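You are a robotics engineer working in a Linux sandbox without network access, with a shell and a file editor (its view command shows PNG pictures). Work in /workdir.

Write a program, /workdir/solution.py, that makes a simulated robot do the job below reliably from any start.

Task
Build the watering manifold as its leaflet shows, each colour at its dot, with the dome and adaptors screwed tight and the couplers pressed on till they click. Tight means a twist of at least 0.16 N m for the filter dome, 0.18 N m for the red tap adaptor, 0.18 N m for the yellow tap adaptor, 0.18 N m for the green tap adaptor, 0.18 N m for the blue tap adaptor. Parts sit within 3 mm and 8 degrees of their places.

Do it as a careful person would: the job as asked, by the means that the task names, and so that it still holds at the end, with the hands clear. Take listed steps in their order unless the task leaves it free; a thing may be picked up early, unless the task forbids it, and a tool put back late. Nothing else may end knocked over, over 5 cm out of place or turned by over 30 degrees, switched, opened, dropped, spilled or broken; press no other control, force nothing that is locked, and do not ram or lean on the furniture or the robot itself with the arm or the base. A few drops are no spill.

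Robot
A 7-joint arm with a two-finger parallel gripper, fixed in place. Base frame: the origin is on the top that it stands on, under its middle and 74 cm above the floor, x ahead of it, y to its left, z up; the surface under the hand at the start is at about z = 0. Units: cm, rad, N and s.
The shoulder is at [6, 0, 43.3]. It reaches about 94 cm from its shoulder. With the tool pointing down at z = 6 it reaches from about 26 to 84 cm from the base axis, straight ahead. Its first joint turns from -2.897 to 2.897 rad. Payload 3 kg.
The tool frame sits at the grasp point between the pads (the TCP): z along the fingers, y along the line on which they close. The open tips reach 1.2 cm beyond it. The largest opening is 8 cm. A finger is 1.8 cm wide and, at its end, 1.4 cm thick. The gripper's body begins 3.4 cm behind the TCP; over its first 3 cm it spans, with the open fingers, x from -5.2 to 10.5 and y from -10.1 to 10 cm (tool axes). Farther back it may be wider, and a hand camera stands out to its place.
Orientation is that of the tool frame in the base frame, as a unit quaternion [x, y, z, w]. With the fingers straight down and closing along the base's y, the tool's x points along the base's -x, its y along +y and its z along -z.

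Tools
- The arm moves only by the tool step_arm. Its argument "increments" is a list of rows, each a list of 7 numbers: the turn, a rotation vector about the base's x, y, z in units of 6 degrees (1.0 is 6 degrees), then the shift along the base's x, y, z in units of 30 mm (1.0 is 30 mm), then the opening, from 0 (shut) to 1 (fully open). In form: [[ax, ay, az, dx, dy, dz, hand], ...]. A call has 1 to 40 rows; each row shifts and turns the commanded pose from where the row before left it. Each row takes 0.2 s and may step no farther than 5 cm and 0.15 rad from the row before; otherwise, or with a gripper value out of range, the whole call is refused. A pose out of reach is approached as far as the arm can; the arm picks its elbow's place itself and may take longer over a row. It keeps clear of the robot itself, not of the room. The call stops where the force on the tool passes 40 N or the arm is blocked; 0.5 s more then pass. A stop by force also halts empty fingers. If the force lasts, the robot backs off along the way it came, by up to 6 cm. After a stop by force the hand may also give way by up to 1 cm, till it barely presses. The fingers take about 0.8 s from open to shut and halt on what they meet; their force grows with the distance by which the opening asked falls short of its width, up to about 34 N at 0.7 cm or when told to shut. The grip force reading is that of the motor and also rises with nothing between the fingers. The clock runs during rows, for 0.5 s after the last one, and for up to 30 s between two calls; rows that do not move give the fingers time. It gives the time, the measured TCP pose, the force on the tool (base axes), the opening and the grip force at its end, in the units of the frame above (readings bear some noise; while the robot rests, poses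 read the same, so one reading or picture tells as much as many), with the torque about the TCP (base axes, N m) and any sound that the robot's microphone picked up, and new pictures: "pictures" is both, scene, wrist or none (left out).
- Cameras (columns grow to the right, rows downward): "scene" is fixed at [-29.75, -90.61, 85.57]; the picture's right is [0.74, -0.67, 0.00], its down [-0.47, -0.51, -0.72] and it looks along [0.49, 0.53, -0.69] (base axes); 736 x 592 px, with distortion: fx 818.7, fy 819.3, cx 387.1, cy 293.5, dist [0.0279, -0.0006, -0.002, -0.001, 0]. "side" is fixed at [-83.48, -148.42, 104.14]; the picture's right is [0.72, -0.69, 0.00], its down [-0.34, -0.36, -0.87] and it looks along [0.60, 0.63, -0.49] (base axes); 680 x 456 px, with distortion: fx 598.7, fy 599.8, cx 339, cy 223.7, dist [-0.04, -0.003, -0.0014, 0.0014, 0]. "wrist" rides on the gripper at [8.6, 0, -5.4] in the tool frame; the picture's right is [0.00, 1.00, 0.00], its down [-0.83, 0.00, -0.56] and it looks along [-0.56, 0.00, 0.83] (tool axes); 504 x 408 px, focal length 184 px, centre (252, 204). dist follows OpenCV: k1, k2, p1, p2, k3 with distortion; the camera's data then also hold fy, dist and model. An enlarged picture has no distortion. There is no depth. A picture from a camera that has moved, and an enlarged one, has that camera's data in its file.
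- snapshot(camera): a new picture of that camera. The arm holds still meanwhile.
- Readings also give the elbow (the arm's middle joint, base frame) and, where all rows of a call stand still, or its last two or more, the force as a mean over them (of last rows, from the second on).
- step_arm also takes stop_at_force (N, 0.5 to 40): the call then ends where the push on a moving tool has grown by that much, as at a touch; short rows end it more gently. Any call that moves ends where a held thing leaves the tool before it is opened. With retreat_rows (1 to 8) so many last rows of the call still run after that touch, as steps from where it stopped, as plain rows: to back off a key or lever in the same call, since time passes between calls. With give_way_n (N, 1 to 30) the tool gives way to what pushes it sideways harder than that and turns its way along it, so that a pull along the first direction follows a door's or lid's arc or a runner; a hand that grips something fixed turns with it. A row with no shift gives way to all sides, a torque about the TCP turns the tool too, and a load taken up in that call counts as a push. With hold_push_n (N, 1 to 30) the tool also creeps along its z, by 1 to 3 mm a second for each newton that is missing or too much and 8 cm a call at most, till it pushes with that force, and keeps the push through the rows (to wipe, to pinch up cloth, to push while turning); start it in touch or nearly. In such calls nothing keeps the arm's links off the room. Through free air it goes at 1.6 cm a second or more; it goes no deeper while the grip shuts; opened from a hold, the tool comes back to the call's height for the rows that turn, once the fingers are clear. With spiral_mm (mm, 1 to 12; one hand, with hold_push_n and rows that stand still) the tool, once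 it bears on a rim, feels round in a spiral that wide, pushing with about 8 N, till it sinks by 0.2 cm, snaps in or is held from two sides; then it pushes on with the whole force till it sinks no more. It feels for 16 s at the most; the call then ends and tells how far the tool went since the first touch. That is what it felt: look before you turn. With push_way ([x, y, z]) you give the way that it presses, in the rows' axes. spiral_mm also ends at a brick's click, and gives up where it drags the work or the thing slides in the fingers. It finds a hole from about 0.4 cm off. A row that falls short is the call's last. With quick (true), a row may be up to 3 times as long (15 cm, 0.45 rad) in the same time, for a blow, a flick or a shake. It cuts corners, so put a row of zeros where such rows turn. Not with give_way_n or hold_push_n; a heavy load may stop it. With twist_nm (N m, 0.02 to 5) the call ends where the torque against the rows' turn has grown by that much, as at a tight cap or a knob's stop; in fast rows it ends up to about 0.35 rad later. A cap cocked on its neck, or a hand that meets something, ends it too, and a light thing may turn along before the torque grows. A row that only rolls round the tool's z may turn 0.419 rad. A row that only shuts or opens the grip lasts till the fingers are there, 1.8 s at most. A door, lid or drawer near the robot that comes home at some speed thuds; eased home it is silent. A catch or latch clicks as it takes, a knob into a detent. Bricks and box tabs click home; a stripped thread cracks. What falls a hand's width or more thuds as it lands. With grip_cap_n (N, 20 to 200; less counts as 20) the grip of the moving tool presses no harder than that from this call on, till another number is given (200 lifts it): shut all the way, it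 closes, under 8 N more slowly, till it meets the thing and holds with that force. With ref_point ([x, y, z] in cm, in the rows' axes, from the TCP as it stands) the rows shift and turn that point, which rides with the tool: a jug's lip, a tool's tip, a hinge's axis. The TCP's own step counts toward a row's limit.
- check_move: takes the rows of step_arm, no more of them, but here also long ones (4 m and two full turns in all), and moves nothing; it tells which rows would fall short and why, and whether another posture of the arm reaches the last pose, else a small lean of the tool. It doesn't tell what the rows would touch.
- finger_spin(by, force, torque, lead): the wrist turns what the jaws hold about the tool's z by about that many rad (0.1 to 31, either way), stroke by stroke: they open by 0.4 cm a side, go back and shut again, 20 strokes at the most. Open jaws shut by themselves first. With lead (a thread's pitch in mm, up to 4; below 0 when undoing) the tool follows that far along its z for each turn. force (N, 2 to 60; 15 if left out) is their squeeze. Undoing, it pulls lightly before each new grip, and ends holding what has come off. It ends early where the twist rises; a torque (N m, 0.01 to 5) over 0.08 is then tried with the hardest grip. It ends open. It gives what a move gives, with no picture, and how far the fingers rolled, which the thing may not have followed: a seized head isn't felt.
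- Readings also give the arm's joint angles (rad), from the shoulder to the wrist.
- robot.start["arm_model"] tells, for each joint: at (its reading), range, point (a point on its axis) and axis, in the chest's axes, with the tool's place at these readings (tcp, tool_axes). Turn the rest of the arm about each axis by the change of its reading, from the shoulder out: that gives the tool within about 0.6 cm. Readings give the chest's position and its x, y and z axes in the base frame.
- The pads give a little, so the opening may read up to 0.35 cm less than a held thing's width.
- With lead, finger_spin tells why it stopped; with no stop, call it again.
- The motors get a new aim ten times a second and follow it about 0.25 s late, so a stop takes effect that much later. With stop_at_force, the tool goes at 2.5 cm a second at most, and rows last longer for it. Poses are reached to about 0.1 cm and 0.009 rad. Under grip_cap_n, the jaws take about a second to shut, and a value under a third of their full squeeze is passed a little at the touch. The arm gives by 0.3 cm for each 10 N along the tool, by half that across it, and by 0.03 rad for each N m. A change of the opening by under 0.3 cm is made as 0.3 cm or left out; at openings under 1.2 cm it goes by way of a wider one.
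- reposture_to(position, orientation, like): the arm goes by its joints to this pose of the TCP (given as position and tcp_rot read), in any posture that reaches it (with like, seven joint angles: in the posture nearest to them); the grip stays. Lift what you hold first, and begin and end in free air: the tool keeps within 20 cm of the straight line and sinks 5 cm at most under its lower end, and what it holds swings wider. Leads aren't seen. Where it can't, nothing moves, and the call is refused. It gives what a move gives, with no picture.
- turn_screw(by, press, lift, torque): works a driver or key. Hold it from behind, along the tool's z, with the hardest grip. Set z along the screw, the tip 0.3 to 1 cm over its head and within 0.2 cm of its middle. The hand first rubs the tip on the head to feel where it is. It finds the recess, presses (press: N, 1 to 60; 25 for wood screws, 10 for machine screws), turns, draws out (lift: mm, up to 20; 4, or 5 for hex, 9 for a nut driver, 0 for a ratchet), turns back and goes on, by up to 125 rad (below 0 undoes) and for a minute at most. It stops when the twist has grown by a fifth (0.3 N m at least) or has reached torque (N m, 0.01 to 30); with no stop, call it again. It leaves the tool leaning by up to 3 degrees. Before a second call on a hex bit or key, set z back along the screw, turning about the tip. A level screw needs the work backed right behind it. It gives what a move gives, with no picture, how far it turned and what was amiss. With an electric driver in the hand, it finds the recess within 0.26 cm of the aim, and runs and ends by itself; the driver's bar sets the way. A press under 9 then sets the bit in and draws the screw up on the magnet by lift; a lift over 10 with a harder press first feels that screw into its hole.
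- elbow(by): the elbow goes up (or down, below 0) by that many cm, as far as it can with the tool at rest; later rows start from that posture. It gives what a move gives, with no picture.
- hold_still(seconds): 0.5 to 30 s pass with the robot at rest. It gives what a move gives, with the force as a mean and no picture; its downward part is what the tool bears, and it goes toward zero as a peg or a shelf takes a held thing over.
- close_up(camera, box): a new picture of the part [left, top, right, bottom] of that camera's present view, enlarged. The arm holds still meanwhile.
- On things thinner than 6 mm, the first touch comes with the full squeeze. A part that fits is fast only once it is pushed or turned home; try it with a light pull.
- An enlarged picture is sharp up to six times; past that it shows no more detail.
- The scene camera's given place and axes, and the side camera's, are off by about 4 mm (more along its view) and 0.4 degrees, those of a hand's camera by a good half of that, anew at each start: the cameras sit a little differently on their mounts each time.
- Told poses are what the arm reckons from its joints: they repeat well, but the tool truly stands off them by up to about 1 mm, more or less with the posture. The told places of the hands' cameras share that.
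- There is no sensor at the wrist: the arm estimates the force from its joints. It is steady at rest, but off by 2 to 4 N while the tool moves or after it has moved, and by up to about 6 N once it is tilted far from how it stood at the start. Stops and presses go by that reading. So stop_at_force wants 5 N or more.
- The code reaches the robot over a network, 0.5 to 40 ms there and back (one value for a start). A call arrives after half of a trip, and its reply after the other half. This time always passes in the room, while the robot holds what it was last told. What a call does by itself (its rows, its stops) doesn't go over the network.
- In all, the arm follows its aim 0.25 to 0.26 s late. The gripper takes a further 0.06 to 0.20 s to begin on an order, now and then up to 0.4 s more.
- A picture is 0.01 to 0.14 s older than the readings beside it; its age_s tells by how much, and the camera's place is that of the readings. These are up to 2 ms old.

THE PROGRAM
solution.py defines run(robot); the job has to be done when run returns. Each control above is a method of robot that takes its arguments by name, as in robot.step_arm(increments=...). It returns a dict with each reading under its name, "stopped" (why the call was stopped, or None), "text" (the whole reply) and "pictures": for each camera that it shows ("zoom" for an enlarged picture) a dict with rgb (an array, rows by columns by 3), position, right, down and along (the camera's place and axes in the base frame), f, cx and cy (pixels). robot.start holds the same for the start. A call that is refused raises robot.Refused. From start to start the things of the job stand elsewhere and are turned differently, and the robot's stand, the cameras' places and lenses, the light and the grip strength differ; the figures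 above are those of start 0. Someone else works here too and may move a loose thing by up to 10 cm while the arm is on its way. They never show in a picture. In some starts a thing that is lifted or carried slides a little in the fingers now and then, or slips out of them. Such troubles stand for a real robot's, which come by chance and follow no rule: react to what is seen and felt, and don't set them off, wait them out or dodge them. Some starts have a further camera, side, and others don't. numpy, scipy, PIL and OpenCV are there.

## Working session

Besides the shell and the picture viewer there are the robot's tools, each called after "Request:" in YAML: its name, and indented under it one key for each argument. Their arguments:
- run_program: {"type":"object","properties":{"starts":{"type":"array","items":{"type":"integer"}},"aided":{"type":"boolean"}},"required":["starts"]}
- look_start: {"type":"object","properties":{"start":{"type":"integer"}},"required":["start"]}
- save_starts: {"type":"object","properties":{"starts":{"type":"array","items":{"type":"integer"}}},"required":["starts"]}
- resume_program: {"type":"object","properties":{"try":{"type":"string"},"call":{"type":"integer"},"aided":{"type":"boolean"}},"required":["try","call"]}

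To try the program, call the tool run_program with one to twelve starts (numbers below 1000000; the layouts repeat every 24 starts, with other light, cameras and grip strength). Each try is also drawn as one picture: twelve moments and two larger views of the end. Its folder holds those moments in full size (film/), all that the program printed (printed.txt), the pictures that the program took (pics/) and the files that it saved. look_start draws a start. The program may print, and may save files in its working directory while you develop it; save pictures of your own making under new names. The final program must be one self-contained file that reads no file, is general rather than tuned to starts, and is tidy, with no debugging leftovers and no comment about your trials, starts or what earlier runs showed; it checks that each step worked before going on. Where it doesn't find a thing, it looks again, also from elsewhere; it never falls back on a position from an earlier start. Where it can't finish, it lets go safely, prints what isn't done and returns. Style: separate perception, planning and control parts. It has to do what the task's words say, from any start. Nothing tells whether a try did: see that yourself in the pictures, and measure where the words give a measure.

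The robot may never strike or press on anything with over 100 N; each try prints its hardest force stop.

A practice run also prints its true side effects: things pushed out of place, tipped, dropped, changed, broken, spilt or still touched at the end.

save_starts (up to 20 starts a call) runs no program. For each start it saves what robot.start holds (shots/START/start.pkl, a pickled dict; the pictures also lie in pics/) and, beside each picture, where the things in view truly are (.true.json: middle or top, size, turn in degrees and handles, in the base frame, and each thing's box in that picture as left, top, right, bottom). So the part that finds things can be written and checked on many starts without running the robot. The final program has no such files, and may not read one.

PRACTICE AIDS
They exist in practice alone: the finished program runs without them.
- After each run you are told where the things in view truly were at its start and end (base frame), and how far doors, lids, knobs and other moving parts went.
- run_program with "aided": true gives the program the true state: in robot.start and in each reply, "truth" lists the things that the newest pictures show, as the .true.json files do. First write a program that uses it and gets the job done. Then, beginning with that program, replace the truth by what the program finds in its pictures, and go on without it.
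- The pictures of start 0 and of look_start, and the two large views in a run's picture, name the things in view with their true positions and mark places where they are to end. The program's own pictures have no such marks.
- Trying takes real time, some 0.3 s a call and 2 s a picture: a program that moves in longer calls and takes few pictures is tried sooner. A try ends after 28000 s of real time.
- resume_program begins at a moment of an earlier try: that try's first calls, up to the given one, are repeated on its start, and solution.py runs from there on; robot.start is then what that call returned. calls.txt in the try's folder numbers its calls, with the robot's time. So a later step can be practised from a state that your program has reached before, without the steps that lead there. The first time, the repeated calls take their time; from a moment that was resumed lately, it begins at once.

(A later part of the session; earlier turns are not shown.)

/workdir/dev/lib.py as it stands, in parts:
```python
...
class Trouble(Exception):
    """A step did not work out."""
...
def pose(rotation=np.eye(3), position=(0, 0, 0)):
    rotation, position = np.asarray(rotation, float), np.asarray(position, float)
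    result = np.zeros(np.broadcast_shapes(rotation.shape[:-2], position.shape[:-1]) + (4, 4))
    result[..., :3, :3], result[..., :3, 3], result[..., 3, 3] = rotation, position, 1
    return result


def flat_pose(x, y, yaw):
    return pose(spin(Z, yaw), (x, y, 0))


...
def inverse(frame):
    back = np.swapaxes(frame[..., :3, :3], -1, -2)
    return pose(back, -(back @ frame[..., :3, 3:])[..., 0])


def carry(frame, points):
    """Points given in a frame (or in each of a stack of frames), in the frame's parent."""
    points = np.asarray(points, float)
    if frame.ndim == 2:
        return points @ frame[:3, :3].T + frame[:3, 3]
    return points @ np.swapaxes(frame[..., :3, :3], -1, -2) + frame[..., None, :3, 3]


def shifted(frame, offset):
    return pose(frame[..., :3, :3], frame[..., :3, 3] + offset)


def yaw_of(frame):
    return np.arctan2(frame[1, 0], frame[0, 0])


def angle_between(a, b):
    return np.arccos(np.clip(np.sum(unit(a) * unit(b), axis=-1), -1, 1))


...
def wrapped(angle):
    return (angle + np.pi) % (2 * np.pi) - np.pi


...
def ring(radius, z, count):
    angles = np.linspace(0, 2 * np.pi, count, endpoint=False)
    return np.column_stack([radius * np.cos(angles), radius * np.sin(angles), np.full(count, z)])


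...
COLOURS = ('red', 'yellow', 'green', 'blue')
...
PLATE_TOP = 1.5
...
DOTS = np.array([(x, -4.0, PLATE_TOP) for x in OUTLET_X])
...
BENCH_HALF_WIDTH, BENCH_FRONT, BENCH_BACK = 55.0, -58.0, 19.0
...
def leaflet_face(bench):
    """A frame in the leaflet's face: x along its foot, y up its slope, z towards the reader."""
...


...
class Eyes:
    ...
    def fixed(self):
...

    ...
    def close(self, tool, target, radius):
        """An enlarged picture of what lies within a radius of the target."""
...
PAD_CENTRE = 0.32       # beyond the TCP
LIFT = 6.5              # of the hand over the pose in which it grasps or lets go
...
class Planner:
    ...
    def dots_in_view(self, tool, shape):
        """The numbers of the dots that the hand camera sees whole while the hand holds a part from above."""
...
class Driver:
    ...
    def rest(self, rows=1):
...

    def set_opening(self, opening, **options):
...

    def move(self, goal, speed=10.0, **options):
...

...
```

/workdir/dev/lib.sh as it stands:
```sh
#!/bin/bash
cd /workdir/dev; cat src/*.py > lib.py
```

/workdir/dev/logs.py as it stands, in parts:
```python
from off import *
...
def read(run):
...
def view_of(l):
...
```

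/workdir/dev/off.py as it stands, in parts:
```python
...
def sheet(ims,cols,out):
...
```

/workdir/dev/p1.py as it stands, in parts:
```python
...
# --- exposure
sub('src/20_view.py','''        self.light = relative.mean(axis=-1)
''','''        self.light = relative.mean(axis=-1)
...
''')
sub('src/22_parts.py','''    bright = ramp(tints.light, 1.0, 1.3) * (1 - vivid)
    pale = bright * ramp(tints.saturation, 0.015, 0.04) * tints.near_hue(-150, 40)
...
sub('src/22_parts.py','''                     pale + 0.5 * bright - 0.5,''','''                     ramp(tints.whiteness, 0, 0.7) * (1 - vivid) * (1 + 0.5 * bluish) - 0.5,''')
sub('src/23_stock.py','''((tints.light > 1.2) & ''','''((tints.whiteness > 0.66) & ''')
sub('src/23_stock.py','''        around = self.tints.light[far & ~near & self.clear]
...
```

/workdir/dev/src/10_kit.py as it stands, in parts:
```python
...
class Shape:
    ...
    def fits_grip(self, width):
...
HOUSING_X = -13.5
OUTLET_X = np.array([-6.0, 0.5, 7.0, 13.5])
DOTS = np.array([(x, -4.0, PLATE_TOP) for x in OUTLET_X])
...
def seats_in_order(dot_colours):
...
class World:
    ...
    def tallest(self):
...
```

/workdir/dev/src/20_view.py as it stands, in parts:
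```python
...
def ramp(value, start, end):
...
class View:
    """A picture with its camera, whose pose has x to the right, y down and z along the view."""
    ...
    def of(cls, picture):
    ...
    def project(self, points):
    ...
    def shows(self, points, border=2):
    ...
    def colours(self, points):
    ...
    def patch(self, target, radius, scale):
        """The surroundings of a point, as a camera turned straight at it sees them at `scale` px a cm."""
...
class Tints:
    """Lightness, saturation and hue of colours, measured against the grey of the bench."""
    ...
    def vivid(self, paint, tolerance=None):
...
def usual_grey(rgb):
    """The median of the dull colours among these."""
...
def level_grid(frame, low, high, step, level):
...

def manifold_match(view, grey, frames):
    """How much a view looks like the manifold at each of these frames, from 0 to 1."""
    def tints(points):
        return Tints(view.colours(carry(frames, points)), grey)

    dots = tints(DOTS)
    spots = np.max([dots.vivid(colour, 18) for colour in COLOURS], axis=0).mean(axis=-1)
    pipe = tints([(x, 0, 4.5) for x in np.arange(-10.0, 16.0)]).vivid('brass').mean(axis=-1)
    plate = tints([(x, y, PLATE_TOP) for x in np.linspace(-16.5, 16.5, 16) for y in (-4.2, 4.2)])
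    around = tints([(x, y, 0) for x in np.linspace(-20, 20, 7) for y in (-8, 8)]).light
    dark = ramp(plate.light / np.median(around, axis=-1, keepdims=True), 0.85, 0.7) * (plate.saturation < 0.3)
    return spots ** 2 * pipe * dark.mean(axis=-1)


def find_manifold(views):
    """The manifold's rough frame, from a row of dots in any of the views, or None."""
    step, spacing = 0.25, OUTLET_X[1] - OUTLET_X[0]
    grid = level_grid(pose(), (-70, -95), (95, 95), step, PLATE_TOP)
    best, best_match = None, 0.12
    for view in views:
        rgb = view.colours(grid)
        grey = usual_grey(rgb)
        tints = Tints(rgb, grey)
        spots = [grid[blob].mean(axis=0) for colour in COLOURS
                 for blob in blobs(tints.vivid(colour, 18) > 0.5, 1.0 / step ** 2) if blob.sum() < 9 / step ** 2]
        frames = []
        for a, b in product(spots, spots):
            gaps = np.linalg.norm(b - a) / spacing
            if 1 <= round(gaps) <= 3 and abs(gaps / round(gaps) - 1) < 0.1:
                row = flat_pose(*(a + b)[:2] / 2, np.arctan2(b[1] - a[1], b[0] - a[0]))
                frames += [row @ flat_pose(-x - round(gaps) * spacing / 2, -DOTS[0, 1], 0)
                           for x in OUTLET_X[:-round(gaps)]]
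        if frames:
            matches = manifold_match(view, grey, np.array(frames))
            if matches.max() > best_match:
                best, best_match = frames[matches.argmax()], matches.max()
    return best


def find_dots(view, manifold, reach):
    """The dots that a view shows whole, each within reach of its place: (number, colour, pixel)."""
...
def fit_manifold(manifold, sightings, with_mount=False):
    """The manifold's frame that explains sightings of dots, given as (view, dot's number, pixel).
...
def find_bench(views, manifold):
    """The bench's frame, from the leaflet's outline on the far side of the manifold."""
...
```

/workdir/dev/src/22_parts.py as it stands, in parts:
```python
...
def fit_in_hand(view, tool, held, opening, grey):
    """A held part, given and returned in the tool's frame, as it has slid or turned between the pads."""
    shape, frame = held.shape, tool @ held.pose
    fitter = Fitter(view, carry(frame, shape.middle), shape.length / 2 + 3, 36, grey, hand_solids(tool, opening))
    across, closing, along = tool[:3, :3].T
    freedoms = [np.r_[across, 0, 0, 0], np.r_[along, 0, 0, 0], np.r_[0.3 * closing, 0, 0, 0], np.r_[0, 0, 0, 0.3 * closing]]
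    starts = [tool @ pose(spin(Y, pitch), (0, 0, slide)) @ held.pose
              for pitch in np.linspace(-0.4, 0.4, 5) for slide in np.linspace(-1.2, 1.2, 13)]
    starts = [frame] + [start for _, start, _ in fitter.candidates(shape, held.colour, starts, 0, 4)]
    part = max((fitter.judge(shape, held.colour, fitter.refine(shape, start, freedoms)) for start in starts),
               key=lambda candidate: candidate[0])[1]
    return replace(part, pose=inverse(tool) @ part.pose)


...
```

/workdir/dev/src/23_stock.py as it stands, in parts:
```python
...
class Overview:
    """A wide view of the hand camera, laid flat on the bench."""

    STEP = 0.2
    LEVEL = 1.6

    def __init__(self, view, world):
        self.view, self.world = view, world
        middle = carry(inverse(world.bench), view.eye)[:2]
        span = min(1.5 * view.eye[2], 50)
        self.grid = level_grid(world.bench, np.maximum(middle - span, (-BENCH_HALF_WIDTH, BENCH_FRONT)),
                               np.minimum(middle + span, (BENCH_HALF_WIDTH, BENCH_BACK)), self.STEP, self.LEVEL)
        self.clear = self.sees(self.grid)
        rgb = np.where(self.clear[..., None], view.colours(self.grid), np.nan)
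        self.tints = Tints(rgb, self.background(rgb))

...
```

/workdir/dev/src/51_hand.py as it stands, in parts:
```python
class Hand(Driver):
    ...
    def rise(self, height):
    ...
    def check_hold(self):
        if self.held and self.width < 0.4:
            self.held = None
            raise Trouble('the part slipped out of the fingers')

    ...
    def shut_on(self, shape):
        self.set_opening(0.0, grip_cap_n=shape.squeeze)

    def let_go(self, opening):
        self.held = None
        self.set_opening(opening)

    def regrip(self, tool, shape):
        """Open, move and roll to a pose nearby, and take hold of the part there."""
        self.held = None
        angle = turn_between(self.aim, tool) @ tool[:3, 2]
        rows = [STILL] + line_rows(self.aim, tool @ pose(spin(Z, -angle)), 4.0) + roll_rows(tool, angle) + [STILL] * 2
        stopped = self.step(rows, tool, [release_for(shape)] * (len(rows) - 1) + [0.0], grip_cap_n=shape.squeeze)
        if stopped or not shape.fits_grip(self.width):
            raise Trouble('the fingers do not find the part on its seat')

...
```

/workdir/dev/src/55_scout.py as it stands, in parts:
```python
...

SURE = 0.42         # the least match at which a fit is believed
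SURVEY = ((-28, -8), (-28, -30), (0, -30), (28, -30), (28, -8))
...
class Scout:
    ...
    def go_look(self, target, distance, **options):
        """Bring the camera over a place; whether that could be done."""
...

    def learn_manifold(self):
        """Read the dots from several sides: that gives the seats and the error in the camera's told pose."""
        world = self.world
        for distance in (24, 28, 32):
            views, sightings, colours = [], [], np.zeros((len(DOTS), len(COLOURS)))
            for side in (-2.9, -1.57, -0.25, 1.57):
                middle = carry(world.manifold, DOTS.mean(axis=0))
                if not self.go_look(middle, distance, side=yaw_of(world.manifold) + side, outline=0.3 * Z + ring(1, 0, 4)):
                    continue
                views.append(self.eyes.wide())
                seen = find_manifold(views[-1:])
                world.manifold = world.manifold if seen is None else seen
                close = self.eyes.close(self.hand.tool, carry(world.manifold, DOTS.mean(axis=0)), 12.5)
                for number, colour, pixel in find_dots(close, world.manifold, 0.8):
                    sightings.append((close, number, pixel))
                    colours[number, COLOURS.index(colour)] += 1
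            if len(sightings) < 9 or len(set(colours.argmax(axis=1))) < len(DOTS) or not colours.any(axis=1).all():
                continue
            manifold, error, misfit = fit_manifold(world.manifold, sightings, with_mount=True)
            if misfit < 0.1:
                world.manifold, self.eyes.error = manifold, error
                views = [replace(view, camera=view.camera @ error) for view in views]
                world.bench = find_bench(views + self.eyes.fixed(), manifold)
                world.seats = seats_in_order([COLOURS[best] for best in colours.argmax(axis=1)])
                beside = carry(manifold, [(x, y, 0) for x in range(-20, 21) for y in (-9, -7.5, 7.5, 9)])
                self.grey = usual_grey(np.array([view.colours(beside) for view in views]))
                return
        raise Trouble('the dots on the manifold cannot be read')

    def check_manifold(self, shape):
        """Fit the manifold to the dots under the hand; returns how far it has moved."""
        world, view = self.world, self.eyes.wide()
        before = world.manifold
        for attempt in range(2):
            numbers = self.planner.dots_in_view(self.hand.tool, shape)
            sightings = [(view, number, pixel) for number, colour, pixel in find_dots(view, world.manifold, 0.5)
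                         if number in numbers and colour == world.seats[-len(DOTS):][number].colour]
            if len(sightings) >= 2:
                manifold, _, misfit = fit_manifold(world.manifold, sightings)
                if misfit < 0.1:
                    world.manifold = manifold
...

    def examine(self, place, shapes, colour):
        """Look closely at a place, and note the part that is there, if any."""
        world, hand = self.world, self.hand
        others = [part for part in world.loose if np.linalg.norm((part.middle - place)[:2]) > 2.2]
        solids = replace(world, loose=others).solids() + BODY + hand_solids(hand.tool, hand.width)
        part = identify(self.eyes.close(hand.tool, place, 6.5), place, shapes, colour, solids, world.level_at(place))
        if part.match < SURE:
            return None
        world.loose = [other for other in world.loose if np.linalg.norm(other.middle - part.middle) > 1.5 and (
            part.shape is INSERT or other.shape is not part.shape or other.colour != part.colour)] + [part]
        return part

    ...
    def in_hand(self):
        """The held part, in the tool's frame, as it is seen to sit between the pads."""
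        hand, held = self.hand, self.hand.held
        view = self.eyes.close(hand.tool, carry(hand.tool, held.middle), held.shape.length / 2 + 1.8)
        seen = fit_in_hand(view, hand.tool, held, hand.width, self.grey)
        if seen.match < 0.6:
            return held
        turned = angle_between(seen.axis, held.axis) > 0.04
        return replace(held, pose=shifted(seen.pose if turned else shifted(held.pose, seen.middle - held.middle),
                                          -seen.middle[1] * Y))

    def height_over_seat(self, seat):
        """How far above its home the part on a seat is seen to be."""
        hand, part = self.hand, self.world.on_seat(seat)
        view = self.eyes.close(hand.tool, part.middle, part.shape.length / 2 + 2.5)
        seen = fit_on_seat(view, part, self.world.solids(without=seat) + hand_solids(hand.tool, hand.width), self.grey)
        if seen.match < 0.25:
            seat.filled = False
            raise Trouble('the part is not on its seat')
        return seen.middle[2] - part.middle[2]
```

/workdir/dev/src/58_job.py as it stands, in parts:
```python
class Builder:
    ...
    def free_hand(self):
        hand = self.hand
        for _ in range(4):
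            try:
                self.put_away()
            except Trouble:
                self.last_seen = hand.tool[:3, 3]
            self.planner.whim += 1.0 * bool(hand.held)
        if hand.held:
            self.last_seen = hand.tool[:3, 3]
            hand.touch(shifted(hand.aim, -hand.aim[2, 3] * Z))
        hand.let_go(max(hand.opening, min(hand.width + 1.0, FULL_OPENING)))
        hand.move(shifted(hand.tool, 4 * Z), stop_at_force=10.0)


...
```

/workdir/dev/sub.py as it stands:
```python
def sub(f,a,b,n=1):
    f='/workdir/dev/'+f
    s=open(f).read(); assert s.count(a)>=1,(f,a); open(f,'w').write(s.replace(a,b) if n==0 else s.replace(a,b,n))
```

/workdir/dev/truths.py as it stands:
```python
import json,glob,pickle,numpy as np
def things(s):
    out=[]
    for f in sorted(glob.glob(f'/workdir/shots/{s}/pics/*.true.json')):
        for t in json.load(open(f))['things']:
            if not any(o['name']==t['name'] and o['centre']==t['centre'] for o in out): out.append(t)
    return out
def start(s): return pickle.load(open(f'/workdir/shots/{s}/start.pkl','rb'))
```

View /workdir/dev/m1.png

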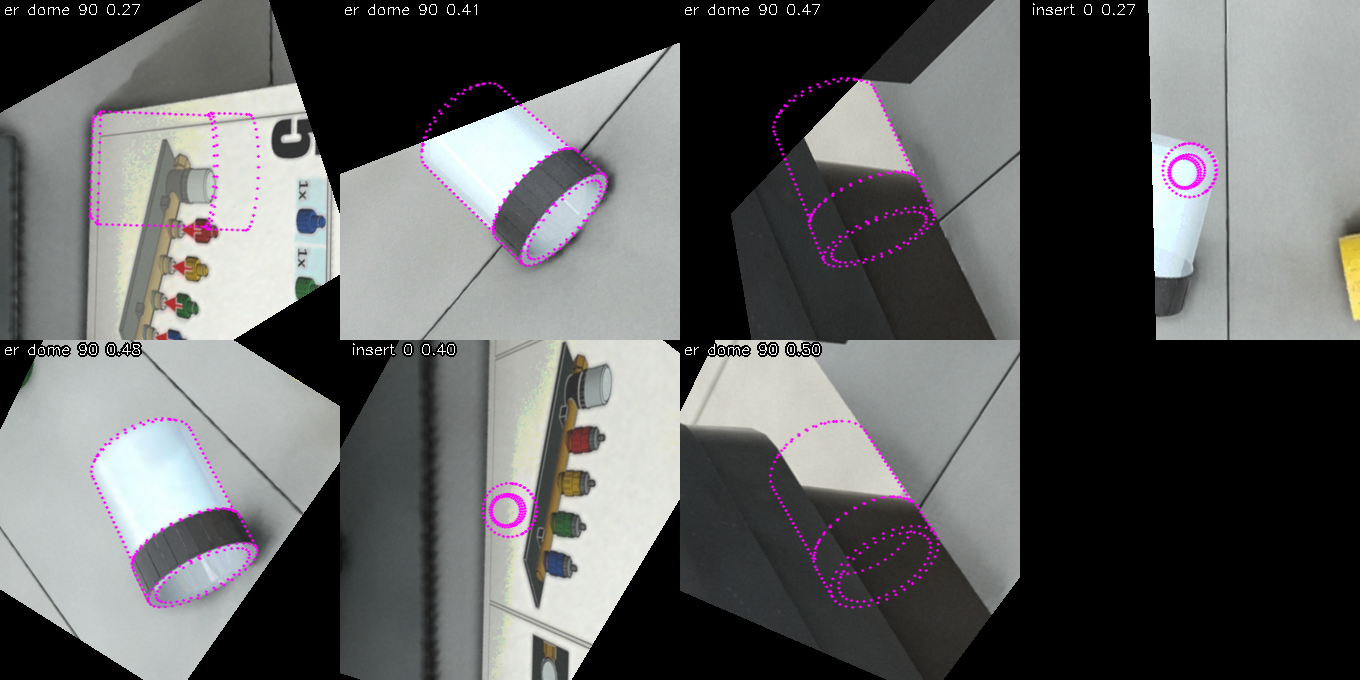

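```bash
cd /workdir/dev && cat > t20.py <<'E'
from logs import *
from truths import *
print(sorted({t['name'] for t in things(5)}))
print([t for t in things(5) if 'leaflet' in t['name']])
for run,s in [('020',0)]+[('021_start%d'%k,k) for k in range(1,7)]:
    l=[l for l in read(run)[:40] if l['tag']=='overview'][0]
    t=[t for t in things(s) if 'leaflet' in t['name']][0]
    rel=inverse(l['manifold'])@l['bench']
    print(run,'leaflet centre in bench frame',carry(inverse(l['bench']),t['centre']),'yaw',round(np.degrees(yaw_of(l['bench'])),1),t['yaw'],'bench in manifold',rel[:3,3],round(np.degrees(yaw_of(rel)),1))
for s in range(14):
    T=things(s); t=[t for t in T if 'leaflet' in t['name']]; m=[t for t in T if 'manifold' in t['name']][0]
    if not t: print(s,'no leaflet'); continue
    t=t[0]; F=flat_pose(*t['centre'][:2],np.radians(t['yaw'])); P=carry(inverse(F),[x['centre'] for x in T if any(k in x['name'] for k in ('filter','insert','adaptor','coupler'))])
    print(s,'manifold in leaflet',carry(inverse(F),m['centre']),round(m['yaw']-t['yaw']),'parts',P.min(0)[:2],P.max(0)[:2],'robot',carry(inverse(F),(0,0,0))[:2])
E
python3 t20.py
```

```text
['blue hose coupler', 'blue tap adaptor', 'filter dome', 'filter screen', 'flow insert', 'green hose coupler', 'green tap adaptor', 'insert block', 'red hose coupler', 'red tap adaptor', 'watering manifold', 'yellow hose coupler', 'yellow tap adaptor']
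[]
020 leaflet centre in bench frame [ 0.14  9.28 13.3 ] yaw -89.7 -90.0 bench in manifold [3. 9. 0.] -3.7
021_start1 leaflet centre in bench frame [ 0.    9.21 13.3 ] yaw 0.2 0.0 bench in manifold [-1.12  8.08  0.  ] -0.3Traceback (most recent call last):
  File "/workdir/dev/t20.py", line 7, in <module>
    t=[t for t in things(s) if 'leaflet' in t['name']][0]
      ~~~~~~~~~~~~~~~~~~~~~~~~~~~~~~~~~~~~~~~~~~~~~~~~^^^
IndexError: list index out of range
```

```bash
cd /workdir/dev && cat > t20.py <<'E'
from logs import *
from truths import *
for run,s in [('020',0)]+[('021_start%d'%k,k) for k in range(1,7)]:
    L=read(run)[:60]; l=[l for l in L if l['tag']=='overview'][0]
    t=[t for k in L for t in k['truth'] if 'leaflet' in t['name']]+[t for t in things(s) if 'leaflet' in t['name']]
    rel=inverse(l['manifold'])@l['bench']
    print(run,t and (carry(inverse(l['bench']),t[0]['centre']),t[0]['yaw']),'yaw',round(np.degrees(yaw_of(l['bench'])),1),'bench in manifold',rel[:3,3],round(np.degrees(yaw_of(rel)),1))
    P=carry(inverse(l['bench']),[x['centre'] for x in things(s) if any(k in x['name'] for k in ('filter','insert','adaptor','coupler'))]); print('   parts',P.min(0)[:2],P.max(0)[:2],'robot',carry(inverse(l['bench']),(0,0,0))[:2])
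L=read('021_start5')[:140]; ims=[]
for l in [l for l in L if l['tag']=='overview'][:6]:
    v=view_of(l); im=np.ascontiguousarray(v.rgb.astype(np.uint8))
    P=[carry(leaflet_face(l['bench']),[(x,0,0) for x in range(-21,22)]+[(s*21,y,0) for y in range(30) for s in(-1,1)]),carry(l['bench'],[(s*55,y,0) for y in range(-58,19) for s in(-1,1)]+[(x,-58,0) for x in range(-55,55)])]
    for u in v.project(np.vstack(P)):
        if np.isfinite(u).all(): cv2.circle(im,tuple(np.round(u).astype(int)),1,(255,0,255),-1)
    ims.append(im)
sheet(ims,3,'m1.png')
E
python3 t20.py
```

```text
020 (array([ 0.14,  9.28, 13.3 ]), -90.0) yaw -89.7 bench in manifold [3. 9. 0.] -3.7
   parts [-30.99 -38.5 ] [39.37 -1.15] robot [-35.   -48.42]
021_start1 (array([ 0.  ,  9.21, 13.3 ]), 0.0) yaw 0.2 bench in manifold [-1.12  8.08  0.  ] -0.3
   parts [-35.79 -32.26] [39.54 -4.89] robot [-34.98 -48.58]
021_start2 (array([-0.13,  8.7 , 13.3 ]), -90.0) yaw -89.5 bench in manifold [-1.34  8.83  0.  ] 2.6
   parts [-39.98 -36.99] [32.58  4.73] robot [-35.43 -48.89]
021_start3 (array([-0.09,  9.51, 13.3 ]), -90.0) yaw -90.2 bench in manifold [-3.3  7.2  0. ] -0.0
   parts [-39.92 -35.54] [37.82  2.81] robot [  6.34 -47.36]
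021_start4 (array([-0.44,  9.38, 13.3 ]), -135.0) yaw -135.0 bench in manifold [4.37 9.94 0.  ] 5.4
   parts [-36.27 -33.83] [ 43.   -11.89] robot [ 21.45 -48.52]
021_start5 (array([-0.62,  7.7 , 13.3 ]), -91.0) yaw -92.0 bench in manifold [ 2.71 10.06  0.  ] -2.0
   parts [-34.62 -39.87] [41.05  8.  ] robot [ 36.27 -48.34]
021_start6 (array([ 0.05,  9.44, 13.3 ]), -135.0) yaw -134.6 bench in manifold [-0.6   8.26  0.  ] -0.3
   parts [-38.71 -35.87] [46.83 -9.38] robot [ 14.82 -48.58]
```

View /workdir/dev/m1.png

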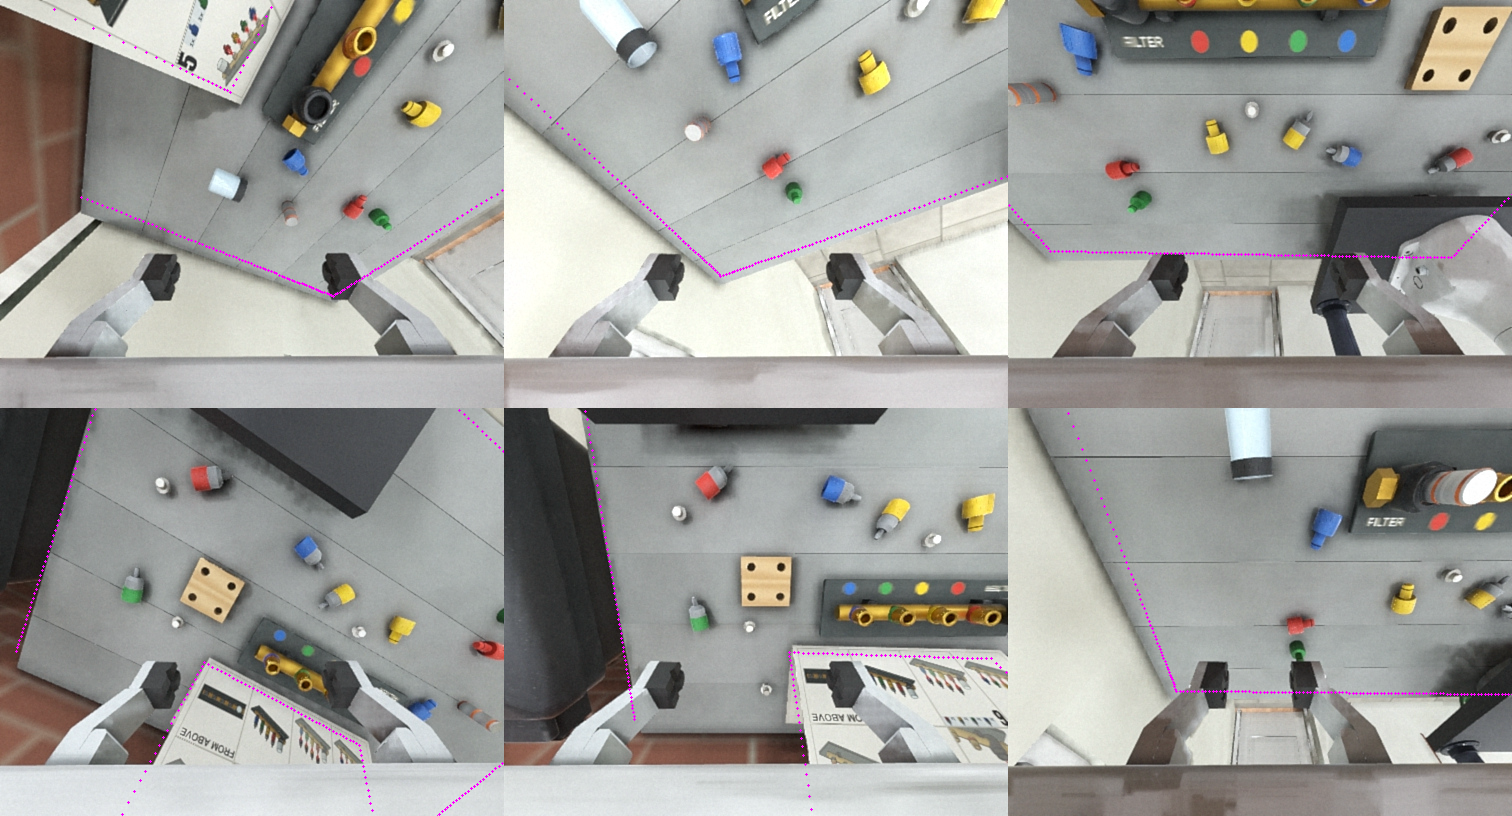

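```bash
cd /workdir/dev && cat > t21.py <<'E'
from logs import *
from truths import *
for run,s in [('020',0)]+[('021_start%d'%k,k) for k in range(1,7)]:
    L=read(run)[:60]; O=[l for l in L if l['tag']=='overview'][:5]
    t=([t for k in L for t in k['truth'] if 'leaflet' in t['name']]+[t for t in things(s) if 'leaflet' in t['name']])[0]
    V=[view_of(l) for l in O]; F=[View.of(p) for k,p in start(s)['pictures'].items() if k!='wrist']
    out=[]
    for views in (V,V[:1]+V[-1:],F,V+F):
        t0=time.time(); b=find_bench(views,O[0]['manifold']); out.append(np.r_[carry(inverse(b),t['centre'])[:2],np.degrees(wrapped(yaw_of(b)-np.radians(t['yaw'])))].round(1))
    print(run,*out,'%.1f'%(time.time()-t0))
E
python3 t21.py
```

```text
020 [0.2 9.6 0.6] [-0.   9.7 -0.2] [0.4 8.7 0.3] [0.2 9.  0.9] 0.9
021_start1 [-0.1  9.5  0.2] [-0.2  9.8 -0.1] [ 0.8  8.  -0.4] [ 0.1  9.6 -0.4] 1.0
021_start2 [0.1 9.6 0.5] [0.1 9.6 0.5] [ 0.   8.1 -0.6] [-0.   8.4  1.1] 0.8
021_start3 [-0.1  9.5 -0.5] [-0.   9.5  0.1] [ 0.4  8.8 -0.8] [ 0.1  8.9 -0.8] 0.9
021_start4 [-0.3  9.5  0.2] [-0.3  9.5  0.2] [-0.4  9.4 -0. ] [-0.3  9.2  0.2] 0.8
021_start5 [-0.1  9.5  0.1] [-0.1  9.5  0.1] [-0.7  7.4 -1.3] [-0.6  9.1  1.3] 0.8
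021_start6 [0.1 9.5 0.1] [0.1 9.5 0.1] [-1.   9.4 -0.7] [-0.   9.4 -0.1] 0.9
```

```bash
cd /workdir/dev && cat > p2.py <<'E'
from sub import sub
s=open('src/20_view.py').read()
a=s.index('def manifold_match'); b=s.index('    step, spacing = 0.25')
s=s[:a]+'''def manifold_match(view, grey, frames, colours):
    """How much a view looks like the manifold at each of these frames, from 0 to 1."""
    def tints(points):
        return Tints(view.colours(carry(frames, points)), grey)

    def share(points, evidence):
        return np.where(view.shows(carry(frames, points)), evidence, 0.4).mean(axis=-1)

    def dark(points):
        plate = tints(points)
        return ramp(plate.light / np.median(around, axis=-1, keepdims=True), 0.85, 0.7) * (plate.saturation < 0.3)

    around = tints([(x, y, 0) for x in np.linspace(-20, 20, 7) for y in (-8, 8)]).light
    pipe = [(x, 0, 4.5) for x in np.arange(-10.0, 16.0)]
    plate = [(x, y, PLATE_TOP) for x in np.linspace(-16.5, 16.5, 16) for y in (-4.2, 4.2)]
    dots = np.max([tints(DOTS).vivid(colour, 18) * [known in (colour, None) for known in colours]
                   for colour in COLOURS], axis=0) * np.maximum(dark(DOTS - 2.2 * X), dark(DOTS + 2.2 * X))
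    return share(DOTS, dots) ** 2 * share(pipe, tints(pipe).vivid('brass')) * share(plate, dark(plate))


def find_manifold(views, colours=(None,) * len(DOTS)):
    """The manifold's rough frame, from a row of dots in any of the views, or None."""
'''+s[b:]
s=s.replace('manifold_match(view, grey, np.array(frames))','manifold_match(view, grey, np.array(frames), colours)')
open('src/20_view.py','w').write(s)
sub('src/23_stock.py','''        self.grid = level_grid(world.bench, np.maximum(middle - span, (-BENCH_HALF_WIDTH, BENCH_FRONT)),
                               np.minimum(middle + span, (BENCH_HALF_WIDTH, BENCH_BACK)), self.STEP, self.LEVEL)
''','''        low = np.maximum(middle - span, np.array([-BENCH_HALF_WIDTH, BENCH_FRONT]) + self.BORDER)
        high = np.minimum(middle + span, np.array([BENCH_HALF_WIDTH, BENCH_BACK]) - self.BORDER)
        self.grid = level_grid(world.bench, low, high, self.STEP, self.LEVEL)
''')
sub('src/23_stock.py','''    LEVEL = 1.6
''','''    LEVEL = 1.6
    BORDER = 2.5
''')
E
python3 p2.py; ./lib.sh; cat > t22.py <<'E'
from logs import *
from truths import *
import os
def err(M,t):
    if M is None: return 'none'
    e=np.linalg.norm(M[:2,3]-t[0]); a=abs(np.degrees(wrapped(yaw_of(M)-t[1])))
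    return '%.1f'%e if e<2 and a<6 else 'WRONG(%.1f,%.0f)'%(e,a)
for s in sorted(int(d) for d in os.listdir('../shots')):
    m=[t for t in things(s) if 'manifold' in t['name']][0]; t=(m['centre'][:2],np.radians(m['yaw']))
    V=[View.of(p) for p in start(s)['pictures'].values()]
    print(s,err(find_manifold(V),t),[err(find_manifold([v]),t) for v in V],end=' | ')
print()
for run in ['020']+['021_start%d'%k for k in range(1,7)]:
    O=[l for l in read(run)[:200] if l['tag']=='overview'][:30]
    print(run,*[err(find_manifold([view_of(l)]),(l['manifold'][:2,3],yaw_of(l['manifold']))) for l in O])
E
python3 t22.py
```

```text
0 0.1 ['0.6', '0.1', '0.2'] | 1 0.4 ['1.0', '0.4', '0.6'] | 2 0.7 ['0.7', '0.4', '1.6'] | 3 0.3 ['0.3', '0.3', '0.4'] | 4 1.1 ['0.4', '0.3', '1.1'] | 5 0.7 ['1.8', '0.5', '0.7'] | 6 1.5 ['1.5', '0.8', '0.8'] | 7 0.5 ['1.1', 'WRONG(6.8,1)', '0.5'] | 8 0.7 ['0.7', '0.4', '0.7'] | 9 0.4 ['1.3', '0.4', '0.4'] | 10 0.5 ['1.1', '0.4', '0.5'] | 11 1.4 ['1.4', '0.3', '0.4'] | 12 0.0 ['0.7', '0.0', '1.1'] | 13 0.3 ['0.2', '0.3', '0.7'] | 24 0.6 ['0.9', '0.2', '0.6'] | 25 0.3 ['0.2', '0.3', '0.3'] | 26 0.3 ['0.6', '0.3', '0.7'] | 27 0.2 ['0.3', '0.2', '0.8'] | 28 1.1 ['0.9', '0.5', '1.1'] | 29 0.1 ['0.8', '0.6', '0.1'] | 30 0.4 ['0.6', '0.4', '0.3'] | 31 0.7 ['WRONG(7.1,1)', '0.2', '0.7'] | 32 0.5 ['1.0', '0.5', '0.4'] | 33 0.5 ['none', '0.5', 'none'] | 34 0.8 ['0.8', '0.4', '0.9'] | 35 0.8 ['0.1', '0.1', '0.8'] | 36 0.5 ['1.6', '0.5', '0.1'] | 37 1.6 ['1.6', 'none', 'none'] | 48 0.2 ['0.4', '0.2', '1.6'] | 49 0.4 ['none', '0.4', 'WRONG(7.5,0)'] | 50 0.6 ['0.6', '0.2', '1.2'] | 51 0.5 ['0.5', '0.9', '0.2'] | 52 0.4 ['0.3', '0.4', '0.6'] | 53 0.1 ['0.4', '0.5', '0.1'] | 
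020 0.1 none 0.1 0.1 0.1 0.1 0.1 0.0 0.1
021_start1 0.2 none 0.0 0.1 0.1
021_start2 0.2 none 0.1 0.1 0.1
021_start3 none 0.2 0.1 0.1 0.2
021_start4 0.2 0.1 0.1 0.1 0.1 0.2
021_start5 0.1 none 0.0 none 0.1 none none none 0.1 none 0.2 0.1 none 0.2 none none 0.2 0.1 none 0.1 none none 0.1 0.1 0.1 none none none 0.0 0.2
021_start6 0.4 0.6 0.1 0.2 0.4 WRONG(6.3,1)
```

```bash
cd /workdir/dev && cat > t23.py <<'E'
from logs import *
from truths import *
ims=[]
C=[(7,'wrist'),(31,'scene'),(49,'side'),(49,'scene'),(33,'scene'),(33,'side'),(37,'side'),(37,'scene')]
def pic(v,M,c):
    p=v.patch(c,26,7); im=np.ascontiguousarray(np.nan_to_num(p.rgb).clip(0,255).astype(np.uint8))
    if M is not None:
        for u in p.project(carry(M,DOTS)): cv2.circle(im,tuple(np.round(u).astype(int)),10,(255,0,255),1)
    return im
for s,k in C:
    v=View.of(start(s)['pictures'][k]); m=[t for t in things(s) if 'manifold' in t['name']][0]
    ims.append(pic(v,find_manifold([v]),np.array(m['centre'])))
l=[l for l in read('021_start6') if l['tag']=='overview'][5]; v=view_of(l); ims.append(pic(v,find_manifold([v]),l['manifold'][:3,3]))
sheet(ims,4,'m1.png')
E
python3 t23.py
```

```text
(no output)
```

View /workdir/dev/m1.png

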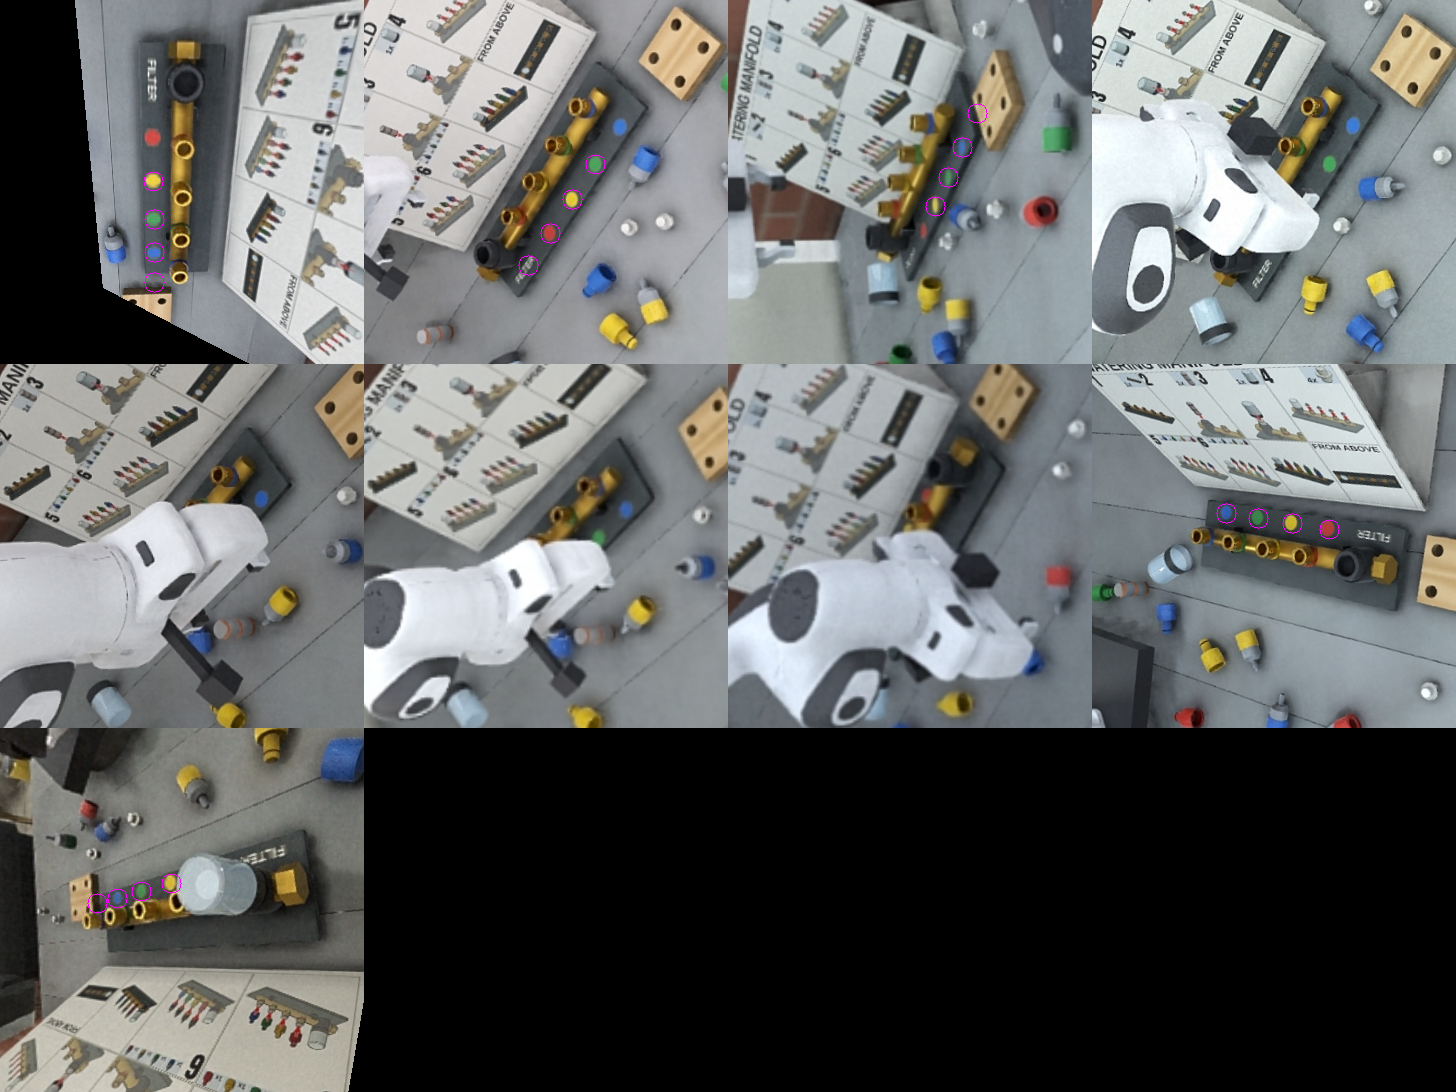

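```bash
cd /workdir/dev && cat > t24.py <<'E'
from logs import *
from truths import *
for s,k in [(31,'scene'),(7,'wrist')]:
    v=View.of(start(s)['pictures'][k]); M=find_manifold([v])
    grid = level_grid(pose(), (-70, -95), (95, 95), .25, PLATE_TOP); grey=usual_grey(v.colours(grid))
    for sh in (-6.5,0,6.5):
        F=M@flat_pose(sh,0,0); t=Tints(v.colours(carry(F,DOTS)),grey); pl=Tints(v.colours(carry(F,DOTS-2.2*X)),grey)
        print(s,sh,manifold_match(v,grey,F[None],(None,)*4),t.hue,t.saturation,pl.light,pl.saturation,len(find_dots(v,F,0.8)))
E
python3 t24.py
```

```text
31 -6.5 [0.06] [-136.63  174.48    1.8    50.99] [0.03 0.   0.87 0.69] [0.83 0.89 0.42 0.48] [0.03 0.01 0.08 0.07] 2
31 0 [0.25] [174.48   1.8   50.99 131.14] [0.   0.87 0.69 0.49] [0.89 0.42 0.48 0.49] [0.01 0.08 0.07 0.06] 3
31 6.5 [0.14] [   1.8    50.99  131.14 -142.37] [0.87 0.69 0.49 0.65] [0.42 0.48 0.49 0.51] [0.08 0.07 0.06 0.06] 4
7 -6.5 [0.25] [   1.26   49.29  131.52 -139.85] [0.78 0.62 0.46 0.64] [0.56 0.58 0.58 0.59] [0.09 0.07 0.09 0.08] 4
7 0 [0.33] [  49.29  131.52 -139.85 -110.79] [0.62 0.46 0.64 0.03] [0.58 0.58 0.59 0.59] [0.07 0.09 0.08 0.07] 3
7 6.5 [0.08] [ 131.52 -139.85 -110.79   29.26] [0.46 0.64 0.03 0.22] [0.58 0.59 0.59 1.19] [0.09 0.08 0.07 0.23] 2
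```

```bash
cd /workdir/dev && cat > p3.py <<'E'
from sub import sub
sub('src/20_view.py',"""    return share(DOTS, dots) ** 2 * share(pipe, tints(pipe).vivid('brass')) * share(plate, dark(plate))
""","""    brass = ramp(share(pipe, tints(pipe).vivid('brass')), 0, 0.25)
    return share(DOTS, dots) ** 2 * brass * share(plate, dark(plate))
""")
sub('src/20_view.py','best, best_match = None, 0.12','best, best_match = None, 0.2')
s=open('src/55_scout.py').read()
a=s.index('    def learn_manifold'); b=s.index('    def examine')
s=s[:a]+'''    def learn_manifold(self):
        """Read the dots from several sides: that gives the seats and the error in the camera's told pose."""
        world = self.world
        for distance in (22, 27, 32):
            wides, closes = zip(*self.views_of_dots(distance))
            sightings, colours = [], np.zeros((len(DOTS), len(COLOURS)))
            for view in closes:
                for number, colour, pixel in find_dots(view, world.manifold, 0.8):
                    sightings.append((view, number, pixel))
                    colours[number, COLOURS.index(colour)] += 1
            if len(sightings) < 9 or len(set(colours.argmax(axis=1))) < len(DOTS) or not colours.any(axis=1).all():
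                continue
            manifold, error, misfit = fit_manifold(world.manifold, sightings, with_mount=True)
            if misfit < 0.1:
                world.manifold, self.eyes.error = manifold, error
                wides = [replace(view, camera=view.camera @ error) for view in wides]
                world.bench = find_bench(wides, manifold)
                world.seats = seats_in_order([COLOURS[best] for best in colours.argmax(axis=1)])
                beside = carry(manifold, [(x, y, 0) for x in range(-20, 21) for y in (-9, -7.5, 7.5, 9)])
                self.grey = usual_grey(np.array([view.colours(beside) for view in wides]))
                return
        raise Trouble('the dots on the manifold cannot be read')

    def views_of_dots(self, distance):
        """A wide and an enlarged view of the dots from each side, keeping track of the manifold."""
        world, views = self.world, []
        for side in (-1.57, -2.9, -0.25, 1.57):
            middle = carry(world.manifold, DOTS.mean(axis=0))
            if not self.go_look(middle, distance, side=yaw_of(world.manifold) + side, outline=ring(1, 0.3, 4)):
                continue
            wide = self.eyes.wide()
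            seen = find_manifold([wide])
            if seen is not None:
                frames = [world.manifold] + [seen @ flat_pose(count * OUTLET_SPACING, 0, 0) for count in (0, -1, 1)]
                world.manifold = max(frames, key=lambda frame: len(find_dots(wide, frame, 0.5)))
            views.append((wide, self.eyes.close(self.hand.tool, carry(world.manifold, DOTS.mean(axis=0)), 12.5)))
        if not views:
            raise Trouble('the manifold is out of reach')
        return views

    def check_manifold(self, shape):
        """Fit the manifold to the dots under the hand; returns how far it has moved, infinity if that is unsure."""
        def way_to(frame):
            return np.linalg.norm(carry(frame, DOTS) - carry(before, DOTS), axis=1).max()

        world, view = self.world, self.eyes.wide()
        before, colours = world.manifold, [seat.colour for seat in world.seats[-len(DOTS):]]
        for attempt in range(2):
            numbers = self.planner.dots_in_view(self.hand.tool, shape)
            sightings = [(view, number, pixel) for number, colour, pixel in find_dots(view, world.manifold, 0.5)
                         if number in numbers and colour == colours[number]]
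            if len(sightings) >= 2:
                manifold, _, misfit = fit_manifold(world.manifold, sightings)
                if misfit < 0.1:
                    world.manifold = manifold
                    return way_to(manifold)
            seen = find_manifold([view] + (self.eyes.fixed() if attempt else []), colours)
            world.manifold = before if seen is None else seen
        if way_to(world.manifold) < 2.5:
            world.manifold = before
        return np.inf

'''+s[b:]
a=s.index('        if seen.match < 0.6:\n            return held'); b=s.index('    def height_over_seat')
s=s[:a]+'''        turned, slide = angle_between(seen.axis, held.axis), seen.middle[2] - held.middle[2]
        if seen.match < 0.6 or (turned < 0.07 and abs(slide) < 0.2):
            return held
        return seen if turned >= 0.07 else replace(held, pose=shifted(held.pose, slide * Z))

'''+s[b:]
s=s.replace('SURE = 0.42 ','SURE = 0.38 ')
open('src/55_scout.py','w').write(s)
sub('src/10_kit.py','OUTLET_X = np.array([-6.0, 0.5, 7.0, 13.5])','OUTLET_SPACING = 6.5\nOUTLET_X = -6.0 + OUTLET_SPACING * np.arange(4)')
sub('src/20_view.py','    step, spacing = 0.25, OUTLET_X[1] - OUTLET_X[0]\n','    step = 0.25\n')
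sub('src/20_view.py','/ spacing\n','/ OUTLET_SPACING\n')
sub('src/20_view.py','* spacing / 2','* OUTLET_SPACING / 2')
sub('src/22_parts.py','''    across, closing, along = tool[:3, :3].T
    freedoms = [np.r_[across, 0, 0, 0], np.r_[along, 0, 0, 0], np.r_[0.3 * closing, 0, 0, 0], np.r_[0, 0, 0, 0.3 * closing]]
''','''    _, closing, along = tool[:3, :3].T
    pivot = carry(tool, PAD_CENTRE * Z) - carry(frame, shape.middle)
    freedoms = [np.r_[along, 0, 0, 0], 0.3 * np.r_[np.cross(pivot, closing), closing]]
''')
# grips and slips
sub('src/51_hand.py',"""        if self.held and self.width < 0.4:
""","""        if self.held and (self.width < 0.4 or 'left the tool' in str(self.reply['stopped'])):
""")
sub('src/51_hand.py',"""        self.set_opening(0.0, grip_cap_n=shape.squeeze)
""","""        self.set_opening(0.0, grip_cap_n=shape.squeeze)
        self.await_grip(shape)

    def await_grip(self, shape):
        for _ in range(2):
            if self.width > 2 * shape.radius + 0.1:
                self.rest(3)
""")
sub('src/51_hand.py',"""        if stopped or not shape.fits_grip(self.width):""","""        self.await_grip(shape)
        if stopped or not shape.fits_grip(self.width):""")
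sub('src/58_job.py',"""        hand.move(shifted(hand.tool, 4 * Z), stop_at_force=10.0)
""","""        hand.rise(min(hand.tool[2, 3] + LIFT, self.world.tallest() + 3))
""")
E
python3 p3.py; ./lib.sh; python3 t22.py; python3 evh.py hand 020 021
```

```text
0 0.1 ['0.6', '0.1', '0.2'] | 1 0.6 ['1.0', '0.4', '0.6'] | 2 0.7 ['0.7', '0.4', '1.6'] | 3 0.3 ['0.3', '0.3', '0.4'] | 4 1.1 ['0.3', '0.3', '1.1'] | 5 1.8 ['1.8', '0.5', '0.7'] | 6 1.5 ['1.5', '0.8', '0.8'] | 7 0.5 ['1.1', 'WRONG(6.8,1)', '0.5'] | 8 0.7 ['0.7', '0.3', '0.7'] | 9 0.4 ['1.3', '0.4', '0.4'] | 10 1.1 ['1.1', '0.4', '0.5'] | 11 1.4 ['1.4', '0.3', '0.4'] | 12 1.2 ['0.8', '0.1', '1.2'] | 13 0.3 ['0.2', '0.3', '0.7'] | 24 0.6 ['0.9', '0.2', '0.6'] | 25 0.3 ['0.2', '0.3', '0.3'] | 26 0.3 ['0.6', '0.3', '0.7'] | 27 0.3 ['0.3', '0.1', '0.8'] | 28 0.9 ['0.9', '0.5', '1.1'] | 29 0.1 ['0.8', '0.6', '0.1'] | 30 0.6 ['0.6', '0.4', '0.3'] | 31 0.7 ['WRONG(7.1,0)', 'WRONG(6.5,0)', '0.7'] | 32 0.4 ['1.0', '0.5', '0.4'] | 33 0.5 ['WRONG(11.9,42)', '0.5', 'none'] | 34 0.8 ['0.8', '0.4', '0.9'] | 35 0.1 ['0.1', '0.1', '0.7'] | 36 0.5 ['1.7', '0.5', '0.1'] | 37 1.5 ['1.5', 'none', 'none'] | 48 0.2 ['0.4', '0.2', '1.6'] | 49 0.4 ['none', '0.4', 'WRONG(7.5,0)'] | 50 0.6 ['0.6', '0.2', '1.2'] | 51 0.5 ['0.5', '0.9', '0.2'] | 52 0.4 ['0.3', '0.4', '0.6'] | 53 0.1 ['0.4', '0.5', '0.1'] | 
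020 0.1 none 0.1 0.1 0.1 0.1 0.1 0.0 0.1
021_start1 0.2 none 0.0 0.1 0.1
021_start2 0.2 none 0.1 0.1 0.1
021_start3 none 0.2 0.1 0.1 0.2
021_start4 0.2 0.1 0.1 0.2 0.0 0.2
021_start5 0.1 none 0.0 0.1 0.1 0.0 WRONG(31.2,158) none 0.1 none 0.2 0.1 none 0.2 none none 0.2 0.1 none 0.1 none none 0.1 0.1 0.1 none none none 0.0 0.2
021_start6 0.4 0.7 0.1 0.2 0.5 WRONG(6.3,1)
hand filter dome 6 match [0.67 0.68 0.74] err [-0.06  0.02  0.18] sd [0.08 0.04 0.24]
hand filter screen 7 match [0.62 0.65 0.69] err [ 0.    0.02 -0.03] sd [0.07 0.03 0.12]
hand flow insert 4 match [0.39 0.4  0.44] err [-0.53  0.    0.19] sd [0.4  0.04 0.1 ]
hand hose coupler 5 match [0.65 0.68 0.8 ] err [ 0.01  0.   -0.01] sd [0.05 0.03 0.04]
hand tap adaptor 4 match [0.6  0.61 0.69] err [-0.05  0.    0.05] sd [0.08 0.03 0.06]
020_start0 #34 hand filter dome m0.69 moved [-0.02 -0.    0.45] err [-0.16 -0.03  0.48] pitch 0.8 true tilt 0
020_start0 #37 hand flow insert m0.39 moved [0.02 0.   0.11] err [-0.2  -0.01  0.15] pitch -0.9 true tilt 1
020_start0 #46 hand flow insert m0.50 moved [-0.86 -0.    0.25] err [-0.91 -0.04  0.24] pitch 30.1 true tilt 0
020_start0 #49 hand flow insert m0.43 moved [-0.84 -0.    0.34] err [-0.95 -0.    0.32] pitch 29.7 true tilt 0
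020_start0 #61 hand tap adaptor m0.60 moved [-0.03  0.    0.1 ] err [-0.18  0.02  0.12] pitch -3.9 true tilt 0
021_start3 #28 hand filter dome m0.74 moved [-0.03  0.    0.31] err [-0.11  0.01  0.35] pitch 1.1 true tilt 0
021_start4 #30 hand filter dome m0.74 moved [-0.05  0.    0.48] err [-0.11 -0.02  0.44] pitch 1.9 true tilt 0
```

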